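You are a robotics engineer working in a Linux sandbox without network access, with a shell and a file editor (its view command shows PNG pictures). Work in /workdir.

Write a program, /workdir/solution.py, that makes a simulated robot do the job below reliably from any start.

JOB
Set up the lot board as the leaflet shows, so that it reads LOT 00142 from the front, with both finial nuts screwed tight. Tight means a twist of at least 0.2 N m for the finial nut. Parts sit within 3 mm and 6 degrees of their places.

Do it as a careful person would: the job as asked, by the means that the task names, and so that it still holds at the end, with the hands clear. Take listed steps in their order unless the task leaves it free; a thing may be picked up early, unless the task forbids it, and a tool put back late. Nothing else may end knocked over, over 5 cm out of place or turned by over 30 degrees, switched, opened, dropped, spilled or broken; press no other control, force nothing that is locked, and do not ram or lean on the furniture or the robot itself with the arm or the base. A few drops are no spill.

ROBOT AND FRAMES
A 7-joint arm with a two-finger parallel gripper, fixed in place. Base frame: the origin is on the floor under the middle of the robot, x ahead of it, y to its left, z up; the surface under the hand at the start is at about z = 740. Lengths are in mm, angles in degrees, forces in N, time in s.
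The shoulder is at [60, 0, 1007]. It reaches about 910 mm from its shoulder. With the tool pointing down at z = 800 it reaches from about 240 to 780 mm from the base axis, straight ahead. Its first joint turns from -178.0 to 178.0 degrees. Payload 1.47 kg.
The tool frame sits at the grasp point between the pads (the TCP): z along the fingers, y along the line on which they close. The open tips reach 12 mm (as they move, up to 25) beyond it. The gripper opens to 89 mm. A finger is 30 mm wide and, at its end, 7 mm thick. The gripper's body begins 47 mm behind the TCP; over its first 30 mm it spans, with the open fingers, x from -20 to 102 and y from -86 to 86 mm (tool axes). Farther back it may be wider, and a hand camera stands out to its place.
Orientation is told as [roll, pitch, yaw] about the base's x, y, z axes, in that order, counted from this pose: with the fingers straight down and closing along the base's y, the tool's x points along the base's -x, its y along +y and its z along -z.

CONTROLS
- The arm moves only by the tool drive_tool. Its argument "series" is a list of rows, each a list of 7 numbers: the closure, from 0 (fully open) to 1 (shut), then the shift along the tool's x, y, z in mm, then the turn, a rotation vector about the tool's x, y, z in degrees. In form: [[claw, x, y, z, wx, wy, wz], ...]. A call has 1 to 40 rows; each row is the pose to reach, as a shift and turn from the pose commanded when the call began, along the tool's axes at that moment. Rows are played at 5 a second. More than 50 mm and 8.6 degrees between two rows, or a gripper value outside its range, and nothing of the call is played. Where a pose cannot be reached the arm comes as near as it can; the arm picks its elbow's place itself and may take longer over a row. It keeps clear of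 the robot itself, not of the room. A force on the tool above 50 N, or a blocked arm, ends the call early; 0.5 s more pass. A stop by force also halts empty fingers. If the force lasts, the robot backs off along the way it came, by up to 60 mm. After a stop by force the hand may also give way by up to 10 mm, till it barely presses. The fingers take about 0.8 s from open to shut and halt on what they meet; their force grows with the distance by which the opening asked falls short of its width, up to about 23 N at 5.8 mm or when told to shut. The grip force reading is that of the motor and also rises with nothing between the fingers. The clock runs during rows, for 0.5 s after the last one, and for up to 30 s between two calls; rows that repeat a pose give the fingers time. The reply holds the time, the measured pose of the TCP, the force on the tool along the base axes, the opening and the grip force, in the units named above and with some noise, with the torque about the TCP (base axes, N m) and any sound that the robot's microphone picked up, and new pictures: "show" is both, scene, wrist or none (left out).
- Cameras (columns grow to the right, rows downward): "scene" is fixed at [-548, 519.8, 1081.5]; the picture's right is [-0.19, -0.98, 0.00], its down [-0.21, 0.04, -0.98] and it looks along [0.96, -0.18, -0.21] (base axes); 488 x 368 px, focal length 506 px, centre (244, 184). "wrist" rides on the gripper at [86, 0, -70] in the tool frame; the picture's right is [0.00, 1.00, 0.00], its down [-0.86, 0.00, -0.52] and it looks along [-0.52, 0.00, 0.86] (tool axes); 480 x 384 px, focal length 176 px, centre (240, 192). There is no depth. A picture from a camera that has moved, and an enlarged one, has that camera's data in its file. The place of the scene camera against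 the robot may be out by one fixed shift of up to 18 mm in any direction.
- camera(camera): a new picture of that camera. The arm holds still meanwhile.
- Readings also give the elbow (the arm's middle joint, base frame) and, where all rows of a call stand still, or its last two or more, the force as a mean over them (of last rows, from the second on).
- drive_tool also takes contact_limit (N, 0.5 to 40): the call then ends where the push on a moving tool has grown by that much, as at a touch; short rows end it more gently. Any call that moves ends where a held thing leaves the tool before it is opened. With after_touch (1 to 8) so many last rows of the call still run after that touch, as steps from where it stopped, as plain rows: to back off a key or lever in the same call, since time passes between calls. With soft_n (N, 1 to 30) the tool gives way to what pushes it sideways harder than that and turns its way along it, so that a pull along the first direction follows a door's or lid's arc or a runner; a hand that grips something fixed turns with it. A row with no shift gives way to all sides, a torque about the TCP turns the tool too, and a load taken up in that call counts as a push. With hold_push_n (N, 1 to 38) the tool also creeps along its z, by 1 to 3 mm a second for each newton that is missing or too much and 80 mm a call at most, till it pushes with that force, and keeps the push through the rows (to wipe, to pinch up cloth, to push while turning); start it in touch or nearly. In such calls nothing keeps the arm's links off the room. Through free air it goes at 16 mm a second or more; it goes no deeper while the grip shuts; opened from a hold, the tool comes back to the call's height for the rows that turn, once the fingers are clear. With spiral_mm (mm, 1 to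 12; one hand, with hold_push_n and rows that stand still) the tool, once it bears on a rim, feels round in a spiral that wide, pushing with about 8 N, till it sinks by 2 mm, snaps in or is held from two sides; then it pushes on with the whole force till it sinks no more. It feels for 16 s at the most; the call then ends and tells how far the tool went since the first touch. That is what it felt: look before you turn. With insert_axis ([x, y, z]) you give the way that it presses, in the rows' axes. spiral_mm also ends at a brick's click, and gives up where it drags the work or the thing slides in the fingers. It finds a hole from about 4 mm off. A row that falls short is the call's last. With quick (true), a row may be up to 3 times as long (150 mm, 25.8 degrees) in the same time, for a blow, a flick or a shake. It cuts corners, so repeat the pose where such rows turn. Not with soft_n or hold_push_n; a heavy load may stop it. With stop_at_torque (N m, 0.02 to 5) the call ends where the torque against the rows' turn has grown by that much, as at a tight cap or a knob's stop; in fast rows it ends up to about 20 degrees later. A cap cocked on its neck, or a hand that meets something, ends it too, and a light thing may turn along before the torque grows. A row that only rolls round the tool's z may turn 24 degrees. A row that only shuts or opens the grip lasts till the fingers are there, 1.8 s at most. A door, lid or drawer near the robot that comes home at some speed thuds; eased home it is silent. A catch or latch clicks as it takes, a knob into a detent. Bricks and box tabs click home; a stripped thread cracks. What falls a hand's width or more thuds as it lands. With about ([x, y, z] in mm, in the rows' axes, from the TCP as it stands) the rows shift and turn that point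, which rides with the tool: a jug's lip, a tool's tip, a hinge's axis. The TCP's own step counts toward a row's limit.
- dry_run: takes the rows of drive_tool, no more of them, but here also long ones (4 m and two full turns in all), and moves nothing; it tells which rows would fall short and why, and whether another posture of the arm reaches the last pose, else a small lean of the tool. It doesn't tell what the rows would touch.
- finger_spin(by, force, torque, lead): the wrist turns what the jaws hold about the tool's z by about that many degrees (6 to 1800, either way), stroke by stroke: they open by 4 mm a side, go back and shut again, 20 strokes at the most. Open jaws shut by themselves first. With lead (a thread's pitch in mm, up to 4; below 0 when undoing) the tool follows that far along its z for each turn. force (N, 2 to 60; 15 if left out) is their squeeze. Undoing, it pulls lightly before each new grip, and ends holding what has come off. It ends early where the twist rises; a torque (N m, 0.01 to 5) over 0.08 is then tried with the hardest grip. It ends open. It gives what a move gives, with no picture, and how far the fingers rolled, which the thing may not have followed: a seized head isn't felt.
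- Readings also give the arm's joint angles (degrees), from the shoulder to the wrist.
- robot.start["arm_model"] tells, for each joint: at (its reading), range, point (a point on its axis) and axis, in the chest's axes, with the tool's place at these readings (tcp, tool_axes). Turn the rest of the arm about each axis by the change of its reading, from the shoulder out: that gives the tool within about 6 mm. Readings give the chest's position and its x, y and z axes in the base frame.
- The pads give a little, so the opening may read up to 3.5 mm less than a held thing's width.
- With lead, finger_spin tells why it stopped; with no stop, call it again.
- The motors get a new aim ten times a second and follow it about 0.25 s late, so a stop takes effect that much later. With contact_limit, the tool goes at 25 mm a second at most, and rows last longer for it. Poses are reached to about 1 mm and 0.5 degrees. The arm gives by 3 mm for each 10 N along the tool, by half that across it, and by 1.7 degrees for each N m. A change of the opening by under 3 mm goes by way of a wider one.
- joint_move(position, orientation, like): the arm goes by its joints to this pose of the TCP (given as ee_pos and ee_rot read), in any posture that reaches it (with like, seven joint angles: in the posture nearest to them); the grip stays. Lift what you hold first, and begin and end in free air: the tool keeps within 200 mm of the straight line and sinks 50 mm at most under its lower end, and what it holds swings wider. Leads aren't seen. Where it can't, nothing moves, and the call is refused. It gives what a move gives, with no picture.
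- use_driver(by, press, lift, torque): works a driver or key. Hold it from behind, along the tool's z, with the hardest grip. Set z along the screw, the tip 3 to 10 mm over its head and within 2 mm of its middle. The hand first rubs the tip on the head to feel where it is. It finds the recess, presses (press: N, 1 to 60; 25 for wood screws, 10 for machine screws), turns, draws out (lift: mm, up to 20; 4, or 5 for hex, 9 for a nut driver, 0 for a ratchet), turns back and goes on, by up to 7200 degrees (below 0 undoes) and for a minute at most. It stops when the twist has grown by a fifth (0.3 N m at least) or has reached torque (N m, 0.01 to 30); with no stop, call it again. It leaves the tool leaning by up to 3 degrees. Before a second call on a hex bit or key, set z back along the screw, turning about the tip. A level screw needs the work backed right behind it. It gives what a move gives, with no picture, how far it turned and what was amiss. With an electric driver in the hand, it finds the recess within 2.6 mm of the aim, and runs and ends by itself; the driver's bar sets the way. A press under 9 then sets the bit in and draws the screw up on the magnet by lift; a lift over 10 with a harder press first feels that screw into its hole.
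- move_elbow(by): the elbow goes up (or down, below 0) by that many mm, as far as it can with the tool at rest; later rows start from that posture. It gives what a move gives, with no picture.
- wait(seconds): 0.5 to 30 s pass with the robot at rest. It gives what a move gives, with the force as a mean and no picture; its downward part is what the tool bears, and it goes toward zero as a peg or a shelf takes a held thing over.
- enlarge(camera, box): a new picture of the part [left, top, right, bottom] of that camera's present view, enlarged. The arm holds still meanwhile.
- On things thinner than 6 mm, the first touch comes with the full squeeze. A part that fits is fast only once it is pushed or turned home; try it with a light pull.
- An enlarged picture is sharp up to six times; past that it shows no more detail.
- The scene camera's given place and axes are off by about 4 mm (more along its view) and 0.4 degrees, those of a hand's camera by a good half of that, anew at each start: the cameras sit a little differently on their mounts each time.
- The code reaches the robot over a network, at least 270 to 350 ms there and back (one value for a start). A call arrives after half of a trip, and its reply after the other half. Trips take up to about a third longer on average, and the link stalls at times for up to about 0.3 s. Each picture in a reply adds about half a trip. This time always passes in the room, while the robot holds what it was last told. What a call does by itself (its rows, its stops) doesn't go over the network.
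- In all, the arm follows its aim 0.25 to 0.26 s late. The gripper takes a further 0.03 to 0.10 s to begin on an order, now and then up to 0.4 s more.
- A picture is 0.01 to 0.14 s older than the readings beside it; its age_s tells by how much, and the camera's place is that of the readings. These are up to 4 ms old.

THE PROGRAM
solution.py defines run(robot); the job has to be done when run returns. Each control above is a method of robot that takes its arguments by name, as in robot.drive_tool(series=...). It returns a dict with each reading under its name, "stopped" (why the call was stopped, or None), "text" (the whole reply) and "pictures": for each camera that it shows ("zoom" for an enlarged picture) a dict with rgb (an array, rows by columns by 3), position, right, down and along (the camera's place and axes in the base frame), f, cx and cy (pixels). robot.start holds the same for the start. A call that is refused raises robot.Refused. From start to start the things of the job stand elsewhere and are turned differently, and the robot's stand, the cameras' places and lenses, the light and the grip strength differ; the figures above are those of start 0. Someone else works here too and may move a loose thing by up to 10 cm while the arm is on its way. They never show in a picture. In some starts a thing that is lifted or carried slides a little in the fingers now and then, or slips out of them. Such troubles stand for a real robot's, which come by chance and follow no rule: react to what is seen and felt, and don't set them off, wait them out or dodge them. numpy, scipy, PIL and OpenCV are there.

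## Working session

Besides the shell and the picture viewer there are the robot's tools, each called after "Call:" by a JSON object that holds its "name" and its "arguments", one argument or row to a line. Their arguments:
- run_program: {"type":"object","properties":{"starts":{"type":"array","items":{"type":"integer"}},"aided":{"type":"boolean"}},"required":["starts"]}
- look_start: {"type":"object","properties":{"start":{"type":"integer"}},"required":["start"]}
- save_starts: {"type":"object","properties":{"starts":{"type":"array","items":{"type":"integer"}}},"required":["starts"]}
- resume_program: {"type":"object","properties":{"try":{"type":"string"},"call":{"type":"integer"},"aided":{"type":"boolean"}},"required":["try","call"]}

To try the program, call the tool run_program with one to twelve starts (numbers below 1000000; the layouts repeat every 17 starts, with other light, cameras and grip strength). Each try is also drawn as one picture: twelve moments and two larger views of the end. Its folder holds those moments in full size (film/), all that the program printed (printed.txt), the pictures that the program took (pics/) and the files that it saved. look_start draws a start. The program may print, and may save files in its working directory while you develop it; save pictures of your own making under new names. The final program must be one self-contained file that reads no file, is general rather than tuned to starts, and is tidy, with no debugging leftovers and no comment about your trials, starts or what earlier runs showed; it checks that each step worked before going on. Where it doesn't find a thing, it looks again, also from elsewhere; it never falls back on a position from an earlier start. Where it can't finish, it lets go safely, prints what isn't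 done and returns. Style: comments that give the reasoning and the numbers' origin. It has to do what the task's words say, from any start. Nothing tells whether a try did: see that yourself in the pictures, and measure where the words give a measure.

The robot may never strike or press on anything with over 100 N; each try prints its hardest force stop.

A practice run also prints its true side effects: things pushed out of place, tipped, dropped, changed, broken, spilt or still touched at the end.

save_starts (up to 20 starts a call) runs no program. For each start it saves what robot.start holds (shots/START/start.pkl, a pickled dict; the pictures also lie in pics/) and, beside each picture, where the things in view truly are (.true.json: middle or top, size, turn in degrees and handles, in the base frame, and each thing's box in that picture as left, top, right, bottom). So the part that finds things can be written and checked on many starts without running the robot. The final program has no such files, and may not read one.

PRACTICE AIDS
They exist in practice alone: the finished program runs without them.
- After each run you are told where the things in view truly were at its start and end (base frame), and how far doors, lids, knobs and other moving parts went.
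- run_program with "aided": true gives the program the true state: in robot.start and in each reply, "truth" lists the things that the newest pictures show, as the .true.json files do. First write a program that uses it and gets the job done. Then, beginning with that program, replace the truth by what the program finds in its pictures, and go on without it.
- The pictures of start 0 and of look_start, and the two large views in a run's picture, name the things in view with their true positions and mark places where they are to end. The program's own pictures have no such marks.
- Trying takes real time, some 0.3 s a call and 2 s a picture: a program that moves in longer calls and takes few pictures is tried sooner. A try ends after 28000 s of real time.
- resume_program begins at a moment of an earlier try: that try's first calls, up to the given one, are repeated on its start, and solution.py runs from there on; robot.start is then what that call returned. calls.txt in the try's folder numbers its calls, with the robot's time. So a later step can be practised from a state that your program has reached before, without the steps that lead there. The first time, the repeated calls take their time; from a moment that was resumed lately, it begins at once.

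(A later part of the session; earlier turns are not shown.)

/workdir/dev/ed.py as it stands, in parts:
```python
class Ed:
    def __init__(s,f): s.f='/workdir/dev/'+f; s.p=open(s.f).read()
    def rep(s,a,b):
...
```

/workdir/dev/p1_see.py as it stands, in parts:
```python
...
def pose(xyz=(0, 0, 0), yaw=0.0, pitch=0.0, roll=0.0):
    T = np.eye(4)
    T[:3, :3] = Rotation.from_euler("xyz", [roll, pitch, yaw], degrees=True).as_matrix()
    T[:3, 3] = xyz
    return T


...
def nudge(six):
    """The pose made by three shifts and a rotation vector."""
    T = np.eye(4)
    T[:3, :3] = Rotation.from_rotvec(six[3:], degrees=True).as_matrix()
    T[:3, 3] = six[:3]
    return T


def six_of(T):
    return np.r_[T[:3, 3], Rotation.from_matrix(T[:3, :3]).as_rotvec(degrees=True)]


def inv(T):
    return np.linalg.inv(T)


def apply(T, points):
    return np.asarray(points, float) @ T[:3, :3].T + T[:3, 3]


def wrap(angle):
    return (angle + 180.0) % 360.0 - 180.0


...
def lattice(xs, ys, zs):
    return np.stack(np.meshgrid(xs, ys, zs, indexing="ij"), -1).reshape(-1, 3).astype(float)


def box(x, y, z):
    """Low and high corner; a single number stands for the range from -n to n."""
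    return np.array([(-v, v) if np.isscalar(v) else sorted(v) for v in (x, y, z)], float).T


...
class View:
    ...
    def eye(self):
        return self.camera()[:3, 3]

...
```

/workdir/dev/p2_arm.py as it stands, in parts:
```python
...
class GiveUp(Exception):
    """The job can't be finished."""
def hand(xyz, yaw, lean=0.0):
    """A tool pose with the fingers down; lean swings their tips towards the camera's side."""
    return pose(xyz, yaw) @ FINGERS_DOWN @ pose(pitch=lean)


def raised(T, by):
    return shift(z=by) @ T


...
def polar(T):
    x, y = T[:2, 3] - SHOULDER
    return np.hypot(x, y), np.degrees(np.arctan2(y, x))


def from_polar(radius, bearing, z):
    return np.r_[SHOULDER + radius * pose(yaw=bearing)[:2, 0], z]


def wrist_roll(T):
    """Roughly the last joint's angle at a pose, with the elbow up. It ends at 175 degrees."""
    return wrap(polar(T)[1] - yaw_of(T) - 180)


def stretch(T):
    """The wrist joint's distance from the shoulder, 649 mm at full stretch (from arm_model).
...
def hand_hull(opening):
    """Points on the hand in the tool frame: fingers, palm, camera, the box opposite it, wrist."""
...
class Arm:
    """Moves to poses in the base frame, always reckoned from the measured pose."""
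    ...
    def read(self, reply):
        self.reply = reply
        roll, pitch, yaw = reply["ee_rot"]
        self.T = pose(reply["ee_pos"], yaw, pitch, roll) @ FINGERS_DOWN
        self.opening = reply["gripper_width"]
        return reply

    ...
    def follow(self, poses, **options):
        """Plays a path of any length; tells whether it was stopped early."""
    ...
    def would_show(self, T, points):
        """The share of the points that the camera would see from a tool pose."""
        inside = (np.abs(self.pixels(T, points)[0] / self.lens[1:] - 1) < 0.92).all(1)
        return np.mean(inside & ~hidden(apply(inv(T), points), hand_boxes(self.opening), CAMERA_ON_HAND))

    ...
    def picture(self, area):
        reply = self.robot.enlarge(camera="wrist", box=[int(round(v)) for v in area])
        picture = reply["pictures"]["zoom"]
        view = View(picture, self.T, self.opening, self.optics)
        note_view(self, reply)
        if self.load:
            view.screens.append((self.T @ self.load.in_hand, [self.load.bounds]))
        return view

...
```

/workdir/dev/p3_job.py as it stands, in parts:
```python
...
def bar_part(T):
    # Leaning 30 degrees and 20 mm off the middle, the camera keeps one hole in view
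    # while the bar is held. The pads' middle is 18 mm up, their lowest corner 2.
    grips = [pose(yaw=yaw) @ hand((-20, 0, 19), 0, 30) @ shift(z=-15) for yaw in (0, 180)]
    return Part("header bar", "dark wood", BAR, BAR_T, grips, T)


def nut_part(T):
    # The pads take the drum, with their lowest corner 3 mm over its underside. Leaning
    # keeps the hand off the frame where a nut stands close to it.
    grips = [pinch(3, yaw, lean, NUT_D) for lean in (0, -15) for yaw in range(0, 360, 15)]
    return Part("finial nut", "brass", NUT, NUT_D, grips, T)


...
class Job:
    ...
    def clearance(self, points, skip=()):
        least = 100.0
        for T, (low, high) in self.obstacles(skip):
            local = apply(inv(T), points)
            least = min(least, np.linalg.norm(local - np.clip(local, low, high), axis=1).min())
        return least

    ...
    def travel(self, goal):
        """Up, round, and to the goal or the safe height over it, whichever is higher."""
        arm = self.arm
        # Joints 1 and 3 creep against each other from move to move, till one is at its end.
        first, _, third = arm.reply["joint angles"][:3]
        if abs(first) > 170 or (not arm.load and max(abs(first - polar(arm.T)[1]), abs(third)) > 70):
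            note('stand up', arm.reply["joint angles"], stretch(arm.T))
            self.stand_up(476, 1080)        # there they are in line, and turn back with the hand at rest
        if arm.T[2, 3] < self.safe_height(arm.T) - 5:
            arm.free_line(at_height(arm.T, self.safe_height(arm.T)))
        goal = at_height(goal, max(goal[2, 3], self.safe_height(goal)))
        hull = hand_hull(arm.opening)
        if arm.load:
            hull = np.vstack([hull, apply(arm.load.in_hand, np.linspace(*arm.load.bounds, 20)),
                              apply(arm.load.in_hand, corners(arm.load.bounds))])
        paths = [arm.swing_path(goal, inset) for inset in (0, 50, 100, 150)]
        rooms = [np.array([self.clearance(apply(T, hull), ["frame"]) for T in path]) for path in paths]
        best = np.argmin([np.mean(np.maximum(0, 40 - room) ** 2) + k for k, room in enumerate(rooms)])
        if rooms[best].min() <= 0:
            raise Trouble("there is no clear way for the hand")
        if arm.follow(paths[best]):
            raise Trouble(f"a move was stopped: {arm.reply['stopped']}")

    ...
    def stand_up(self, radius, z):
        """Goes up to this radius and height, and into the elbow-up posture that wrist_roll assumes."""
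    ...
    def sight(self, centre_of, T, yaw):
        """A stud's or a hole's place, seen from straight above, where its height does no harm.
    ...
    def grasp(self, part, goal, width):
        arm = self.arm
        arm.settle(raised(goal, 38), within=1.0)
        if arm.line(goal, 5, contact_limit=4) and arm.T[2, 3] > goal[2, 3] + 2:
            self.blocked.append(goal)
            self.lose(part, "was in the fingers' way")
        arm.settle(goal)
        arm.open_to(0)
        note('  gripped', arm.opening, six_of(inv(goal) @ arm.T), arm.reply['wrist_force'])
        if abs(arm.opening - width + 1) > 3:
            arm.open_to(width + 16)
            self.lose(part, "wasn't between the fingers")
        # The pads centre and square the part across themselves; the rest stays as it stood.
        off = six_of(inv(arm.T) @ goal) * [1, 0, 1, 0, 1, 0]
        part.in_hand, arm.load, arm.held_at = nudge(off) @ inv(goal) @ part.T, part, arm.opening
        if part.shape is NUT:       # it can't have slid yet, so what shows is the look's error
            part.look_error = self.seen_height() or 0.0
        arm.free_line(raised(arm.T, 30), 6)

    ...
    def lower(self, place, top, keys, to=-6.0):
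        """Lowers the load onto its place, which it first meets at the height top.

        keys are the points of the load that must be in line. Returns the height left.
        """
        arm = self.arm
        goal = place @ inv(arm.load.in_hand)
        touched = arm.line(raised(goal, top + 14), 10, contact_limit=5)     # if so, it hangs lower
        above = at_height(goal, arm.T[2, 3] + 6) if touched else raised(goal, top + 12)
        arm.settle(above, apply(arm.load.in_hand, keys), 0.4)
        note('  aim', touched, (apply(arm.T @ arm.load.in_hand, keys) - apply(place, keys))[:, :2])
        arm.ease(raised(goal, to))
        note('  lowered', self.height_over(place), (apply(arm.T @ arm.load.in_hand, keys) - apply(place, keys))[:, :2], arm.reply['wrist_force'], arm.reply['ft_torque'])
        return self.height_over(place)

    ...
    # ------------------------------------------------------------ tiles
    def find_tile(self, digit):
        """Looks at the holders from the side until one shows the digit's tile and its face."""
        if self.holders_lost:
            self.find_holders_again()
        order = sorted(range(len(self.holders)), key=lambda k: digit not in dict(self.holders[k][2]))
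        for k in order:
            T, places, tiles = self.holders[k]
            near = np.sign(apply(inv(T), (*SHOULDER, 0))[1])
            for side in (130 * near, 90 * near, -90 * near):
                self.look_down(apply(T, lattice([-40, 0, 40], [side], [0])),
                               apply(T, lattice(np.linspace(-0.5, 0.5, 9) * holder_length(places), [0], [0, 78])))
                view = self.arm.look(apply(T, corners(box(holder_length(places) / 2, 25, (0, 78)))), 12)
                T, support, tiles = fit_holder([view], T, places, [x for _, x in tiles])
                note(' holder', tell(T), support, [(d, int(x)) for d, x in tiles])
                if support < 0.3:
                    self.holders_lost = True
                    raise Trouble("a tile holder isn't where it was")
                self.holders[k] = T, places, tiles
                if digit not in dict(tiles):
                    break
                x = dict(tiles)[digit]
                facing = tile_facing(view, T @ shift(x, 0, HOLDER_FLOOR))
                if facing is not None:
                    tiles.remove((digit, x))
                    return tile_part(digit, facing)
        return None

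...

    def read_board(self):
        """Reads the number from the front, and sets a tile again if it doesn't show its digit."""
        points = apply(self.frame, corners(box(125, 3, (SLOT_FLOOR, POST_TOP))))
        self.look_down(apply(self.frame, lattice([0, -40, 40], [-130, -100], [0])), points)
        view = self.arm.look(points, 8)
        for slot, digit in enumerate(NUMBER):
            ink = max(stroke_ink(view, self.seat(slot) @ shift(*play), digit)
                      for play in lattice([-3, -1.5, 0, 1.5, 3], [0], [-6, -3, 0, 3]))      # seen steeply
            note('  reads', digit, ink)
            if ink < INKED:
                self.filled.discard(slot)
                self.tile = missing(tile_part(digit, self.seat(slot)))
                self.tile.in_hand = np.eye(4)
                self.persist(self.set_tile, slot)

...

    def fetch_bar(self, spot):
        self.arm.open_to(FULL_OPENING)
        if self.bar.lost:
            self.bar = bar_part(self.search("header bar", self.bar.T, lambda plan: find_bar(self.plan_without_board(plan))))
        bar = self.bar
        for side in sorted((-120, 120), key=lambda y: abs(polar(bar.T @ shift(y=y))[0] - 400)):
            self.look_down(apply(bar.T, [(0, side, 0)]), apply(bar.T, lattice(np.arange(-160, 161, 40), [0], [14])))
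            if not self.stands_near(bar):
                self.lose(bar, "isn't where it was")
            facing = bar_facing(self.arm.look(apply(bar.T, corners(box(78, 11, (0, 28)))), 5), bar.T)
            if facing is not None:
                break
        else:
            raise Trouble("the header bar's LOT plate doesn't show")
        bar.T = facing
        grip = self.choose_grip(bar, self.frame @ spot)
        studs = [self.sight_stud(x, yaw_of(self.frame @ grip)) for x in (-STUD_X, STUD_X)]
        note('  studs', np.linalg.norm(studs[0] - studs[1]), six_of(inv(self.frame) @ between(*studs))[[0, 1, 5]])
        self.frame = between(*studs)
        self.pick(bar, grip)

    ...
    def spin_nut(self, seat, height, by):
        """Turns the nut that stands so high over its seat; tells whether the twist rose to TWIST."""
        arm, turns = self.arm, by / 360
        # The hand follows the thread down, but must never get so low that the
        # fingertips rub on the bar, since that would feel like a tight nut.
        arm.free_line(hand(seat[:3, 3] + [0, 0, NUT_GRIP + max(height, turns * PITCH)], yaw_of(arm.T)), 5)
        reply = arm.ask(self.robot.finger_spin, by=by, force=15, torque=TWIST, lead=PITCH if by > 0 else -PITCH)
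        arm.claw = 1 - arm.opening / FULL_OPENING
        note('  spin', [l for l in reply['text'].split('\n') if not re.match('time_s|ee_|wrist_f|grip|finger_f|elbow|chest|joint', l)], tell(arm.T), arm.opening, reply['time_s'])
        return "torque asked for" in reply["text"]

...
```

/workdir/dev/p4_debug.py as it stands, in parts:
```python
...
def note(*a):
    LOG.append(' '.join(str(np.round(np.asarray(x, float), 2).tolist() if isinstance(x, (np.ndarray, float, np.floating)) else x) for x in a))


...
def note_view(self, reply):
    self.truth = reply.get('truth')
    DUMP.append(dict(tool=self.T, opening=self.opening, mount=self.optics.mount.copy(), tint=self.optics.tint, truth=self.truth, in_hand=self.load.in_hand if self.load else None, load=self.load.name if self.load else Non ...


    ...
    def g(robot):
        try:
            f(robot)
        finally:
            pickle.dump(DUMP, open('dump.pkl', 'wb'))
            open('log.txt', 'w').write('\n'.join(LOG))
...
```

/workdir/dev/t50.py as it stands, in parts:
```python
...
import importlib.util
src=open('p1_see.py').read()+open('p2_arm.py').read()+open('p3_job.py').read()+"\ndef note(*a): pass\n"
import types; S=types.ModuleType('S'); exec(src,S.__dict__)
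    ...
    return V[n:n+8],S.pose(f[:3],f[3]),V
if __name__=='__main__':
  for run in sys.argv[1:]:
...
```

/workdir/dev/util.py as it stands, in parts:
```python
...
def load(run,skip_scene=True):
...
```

```bash
cd /workdir/dev && cat > fake.py <<'E'
"""planner stress test: made-up layouts, a kinematic robot, perfect sight. usage: fake.py first last"""
import sys,types,os,numpy as np,io,contextlib
os.environ['OMP_NUM_THREADS']='1'
src=''.join(open('/workdir/dev/'+f).read() for f in ('p1_see.py','p2_arm.py','p3_job.py'))
src='\n'.join(l for l in src.split('\n') if not l.strip().startswith(('note(','note_view(')))
S=types.ModuleType('S'); exec(src,S.__dict__)
from scipy.spatial.transform import Rotation as Rot
def ring(T,x,y):
    b=S.box(x,y,0); xs=np.linspace(b[0,0],b[1,0],max(2,int((b[1,0]-b[0,0])/8))); ys=np.linspace(b[0,1],b[1,1],max(2,int((b[1,1]-b[0,1])/8)))
    return S.apply(T,S.lattice(xs,ys,[0]))[:,:2]
def layout(seed):
    from scipy.spatial import cKDTree
    r=np.random.default_rng(seed); U=r.uniform
    while True:
        ty=r.choice([45,45,45,0,-45]); wd=r.choice([440,490,540,590,640]); y0=510-wd; x0=U(-40,40)+(0 if wd<600 else -40)
        P=lambda x,y,yaw:S.pose(yaw=ty)@S.pose((x,y,740),yaw-90)
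        fx=x0+U(470,590); fy=y0+U(-30,30)
        F=P(fx,fy,U(-18,18)+r.choice([0,0,180]) if r.random()<.8 else U(0,360))
        Lf=P(fx+U(80,220),fy+U(-150,90),U(-18,18)); used=[ring(F,165,48),ring(Lf,210,(0,190))]
        def free(p,g=22): return all(cKDTree(u).query(p)[0].min()>g for u in used)
        if cKDTree(used[0]).query(used[1])[0].min()<25: continue
        def put(gen,x,y,reach):
            for _ in range(60):
                T=gen(); p=ring(T,x,y); q=S.apply(S.pose(yaw=-ty),np.c_[p,p[:,0]*0])
                if free(p) and q[:,1].min()>-wd+24 and q[:,0].min()>x0+255 and np.hypot(*(p-S.SHOULDER).T).max()<reach and np.hypot(*(p-S.SHOULDER).T).min()>240:
                    used.append(p); return T
        H4=put(lambda:P(x0+U(470,620),y0-U(270,380),U(-35,35)+180*r.integers(2)),116,25,765)
        H3=put(lambda:P(x0+U(460,630),y0+U(240,350),U(-38,38)+180*r.integers(2)),88,25,765)
        B=put(lambda:P(x0+(U(290,480) if r.random()<.85 else U(480,670)),y0+U(-260,60),U(-18,18)+180*r.integers(2)),156,11,720)
        N=[put(lambda:P(x0+U(300,560),y0+s*U(40,300),0),13,13,650) for s in (-1,1)]
        if any(t is None for t in (H4,H3,B,*N)): continue
        return dict(F=F,L=Lf,H=[H4,H3],B=B,N=N,wall=S.pose(yaw=ty)@S.pose((0,-wd,740),180),edge=P(x0+240,0,0),ty=ty,flip=r.integers(2))
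MOUNT=np.eye(4); MOUNT[:3]=np.c_[[0,1,0],[-.8563,0,-.5166],[-.5166,0,.8563],[86,0,-70]]
class Robot:
    class Refused(Exception): pass
    def __init__(s,ty):
        s.T=S.hand(S.from_polar(400,ty,1000),ty+180); s.j7=0; s.w=88.5; s.job=None; s.bad={}; s.stage=''; s.width=0; s.skip=[]; s.start=s.reply()
    def flag(s,k,v):
        k=s.stage+' '+k
        if v<s.bad.get(k,1e9): s.bad[k]=round(float(v),1)
    def reply(s):
        e=Rot.from_matrix((s.T@S.FINGERS_DOWN)[:3,:3]).as_euler('xyz',degrees=True)
        return {'ee_pos':s.T[:3,3].copy(),'ee_rot':e,'gripper_width':s.w,'joint angles':[S.polar(s.T)[1],0,0,100,0,90,s.j7],'stopped':None,'wrist_force':np.zeros(3),'ft_torque':np.zeros(3),'text':'torque asked for'}
    def drive_tool(s,series,**o):
        T0=s.T; prev=np.zeros(6)
        for row in series:
            d=np.array(row[1:])-prev; prev=np.array(row[1:])
            T=T0@S.nudge(prev); st=S.six_of(S.inv(s.T)@T)
            if np.linalg.norm(st[:3])>50 or np.linalg.norm(st[3:])>8.6: s.flag('row too long',0)
            s.T=T; s.w=max(88.5*(1-row[0]),s.width if row[0]==1 else 0); s.j7+=S.wrap(S.wrist_roll(T)-s.j7)
            if abs(s.j7)>168: s.flag('j7',-abs(s.j7))
            if S.stretch(T)>640: s.flag('far',-S.stretch(T))
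            if S.stretch(T)<225: s.flag('near',S.stretch(T))
            j=s.job; hull=S.hand_hull(s.w); body=hull[hull[:,2]<-30]
            room=min(j.clearance(S.apply(T,body)),j.clearance(S.apply(T,hull),['frame','holders',j.bar,*j.nuts]))
            if room<4: s.flag('room',room)
            if j.arm.load and s.carrying:
                L=j.arm.load; p=S.apply(T@L.in_hand,S.lattice(*[np.linspace(a,b,n) for a,b,n in zip(*L.bounds,(16,2,2))]))
                if j.clearance(p)<8: s.flag('load room',j.clearance(p))
        return s.reply()
    carrying=False
    def joint_move(s,position,orientation,like):
        s.T=S.pose(position,orientation[2])@S.FINGERS_DOWN; s.j7=0; return s.reply()
    def finger_spin(s,**k):
        for a in range(-75,76,15):
            room=s.job.clearance(S.apply(s.T@S.pose(yaw=a),S.hand_hull(38)),['frame',s.job.nut])
            if room<4: s.flag('spin room',room)
        s.w=38; return s.reply()
class V:
    screens=property(lambda s:[0]*9,lambda s,v:None)
    def shows(s,p): return np.ones(len(p),bool)
def play(seed):
    L=layout(seed); R=Robot(L['ty'])
    def learn(a): a.mounting=MOUNT; a.lens=np.array([176,240,192.])
    S.Arm.learn_camera=learn; S.Arm.picture=lambda a,area:V()
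    def look(a,points=None,margin=0):
        if points is not None:
            p=np.asarray(points); share=a.would_show(a.T,p); who=sys._getframe(1).f_code.co_name
            if share<(.5 if len(p)>1 else 1) and who in('sight','read_board','find_tile','fetch_bar'): R.flag('sees '+who,share)
        return V()
    S.Arm.look=look
    S.fit=lambda views,shape,T,*a,**k:(T,.9); S.fit_near=S.fit; S.front_brass=lambda *a:1; S.share=lambda *a:1
    S.hole_centre=S.stud_centre=lambda v,T:T[:3,3]; S.stroke_ink=lambda *a:1; S.bar_facing=lambda v,T:T
    S.tile_facing=lambda v,T:T@S.ABOUT_TURN if L['flip'] else T
    class Job(S.Job):
        def survey(j):
            j.stand_up(300,1170); j.frame,j.leaflet,j.walls,j.table_edge=L['F'],L['L'],[L['wall']],L['edge']
            j.bar=S.bar_part(L['B']); j.nuts=[S.nut_part(T) for T in L['N']]
            j.holders=[(L['H'][0],4,list(zip('0921',(-84,-28,28,84)))),(L['H'][1],3,list(zip('704',(-56,0,56))))]
        def calibrate(j):
            S.Job.calibrate(j); j.frame=L['F']
        def grasp(j,part,goal,width): R.width=width; S.Job.grasp(j,part,goal,width); R.width=0 if False else width
        def release(j,o): R.width=0; S.Job.release(j,o)
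        def lower(j,place,top,keys,to=-6.):
            return S.Job.lower(j,place,top,keys,max(to,7.3 if j.arm.load.shape is S.NUT else 0))
        def mount_bar(j,spot):
            ease=j.arm.ease; j.arm.ease=lambda g:ease(S.raised(g,max(0,-(g@j.arm.load.in_hand)[2,3]+740+98)))
            S.Job.mount_bar(j,spot); del j.arm.ease
        def press_home(j,top):
            line=j.arm.line
            j.arm.line=lambda g,step=30.,**o:line(S.raised(g,6) if step==2 else g,step,**o)
            h=S.Job.press_home(j,top); del j.arm.line; return h
        def persist(j,step,*a):
            R.stage=step.__name__[4:]+(str(int(a[0])) if a else '')
            try: step(*a)
            except S.Trouble as why: R.flag('TROUBLE '+str(why),0); raise S.GiveUp('x')
    job=R.job=Job(R); follow=job.arm.follow
    def fol(poses,**o):
        R.carrying=sys._getframe(1).f_code.co_name=='travel'; r=follow(poses,**o); R.carrying=False; return r
    job.arm.follow=fol
    S.fit_holder=lambda views,T,places,xs:next((T,.9,list(t)) for H,p,t in job.holders if p==places)
    try:
        for st in [(job.survey,),(job.calibrate,),*[(job.set_tile,k) for k in range(5)],(job.read_board,),(job.set_bar,),(job.set_nut,-142.),(job.set_nut,142.),(job.stand_clear,)]: job.persist(*st)
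    except S.GiveUp: pass
    return seed,R.bad
if __name__=='__main__':
    from multiprocessing import Pool
    seeds=range(int(sys.argv[1]),int(sys.argv[2])) if len(sys.argv)==3 and ',' not in sys.argv[1] else [int(s) for s in sys.argv[1].split(',') if s]
    n=0
    with Pool(2) as p:
        for seed,bad in p.imap(play,seeds):
            if bad: n+=1; print(seed,bad,flush=True)
    print(n,'of',len(seeds),'flagged')
E
time OMP_NUM_THREADS=1 OPENBLAS_NUM_THREADS=1 python3 fake.py 0 20 2>&1 | cut -c1-260 | tail -30
```

```text
3 {'bar near': 222.1}
4 {'bar near': 219.2}
9 {'bar near': 202.1}
17 {'bar near': 224.6}
19 {'tile0 room': 2.5}
5 of 20 flagged
real	0m55.776s
user	1m48.795s
sys	0m0.067s
```

```bash
cd /workdir; wc -l dev/p*.py; ls runs | tail -20
```

```text
   765 dev/p1_see.py
   220 dev/p2_arm.py
  1026 dev/p3_job.py
   592 dev/p3_old.py
    41 dev/p4_debug.py
  2644 total
035_start99
036_start95
036_start98
036_start99
037_start95
037_start97
037_start98
037_start99
038_start102
038_start103
038_start104
038_start105
038_start106
038_start107
038_start108
038_start109
038_start110
038_start111
038_start112
038_start113
```

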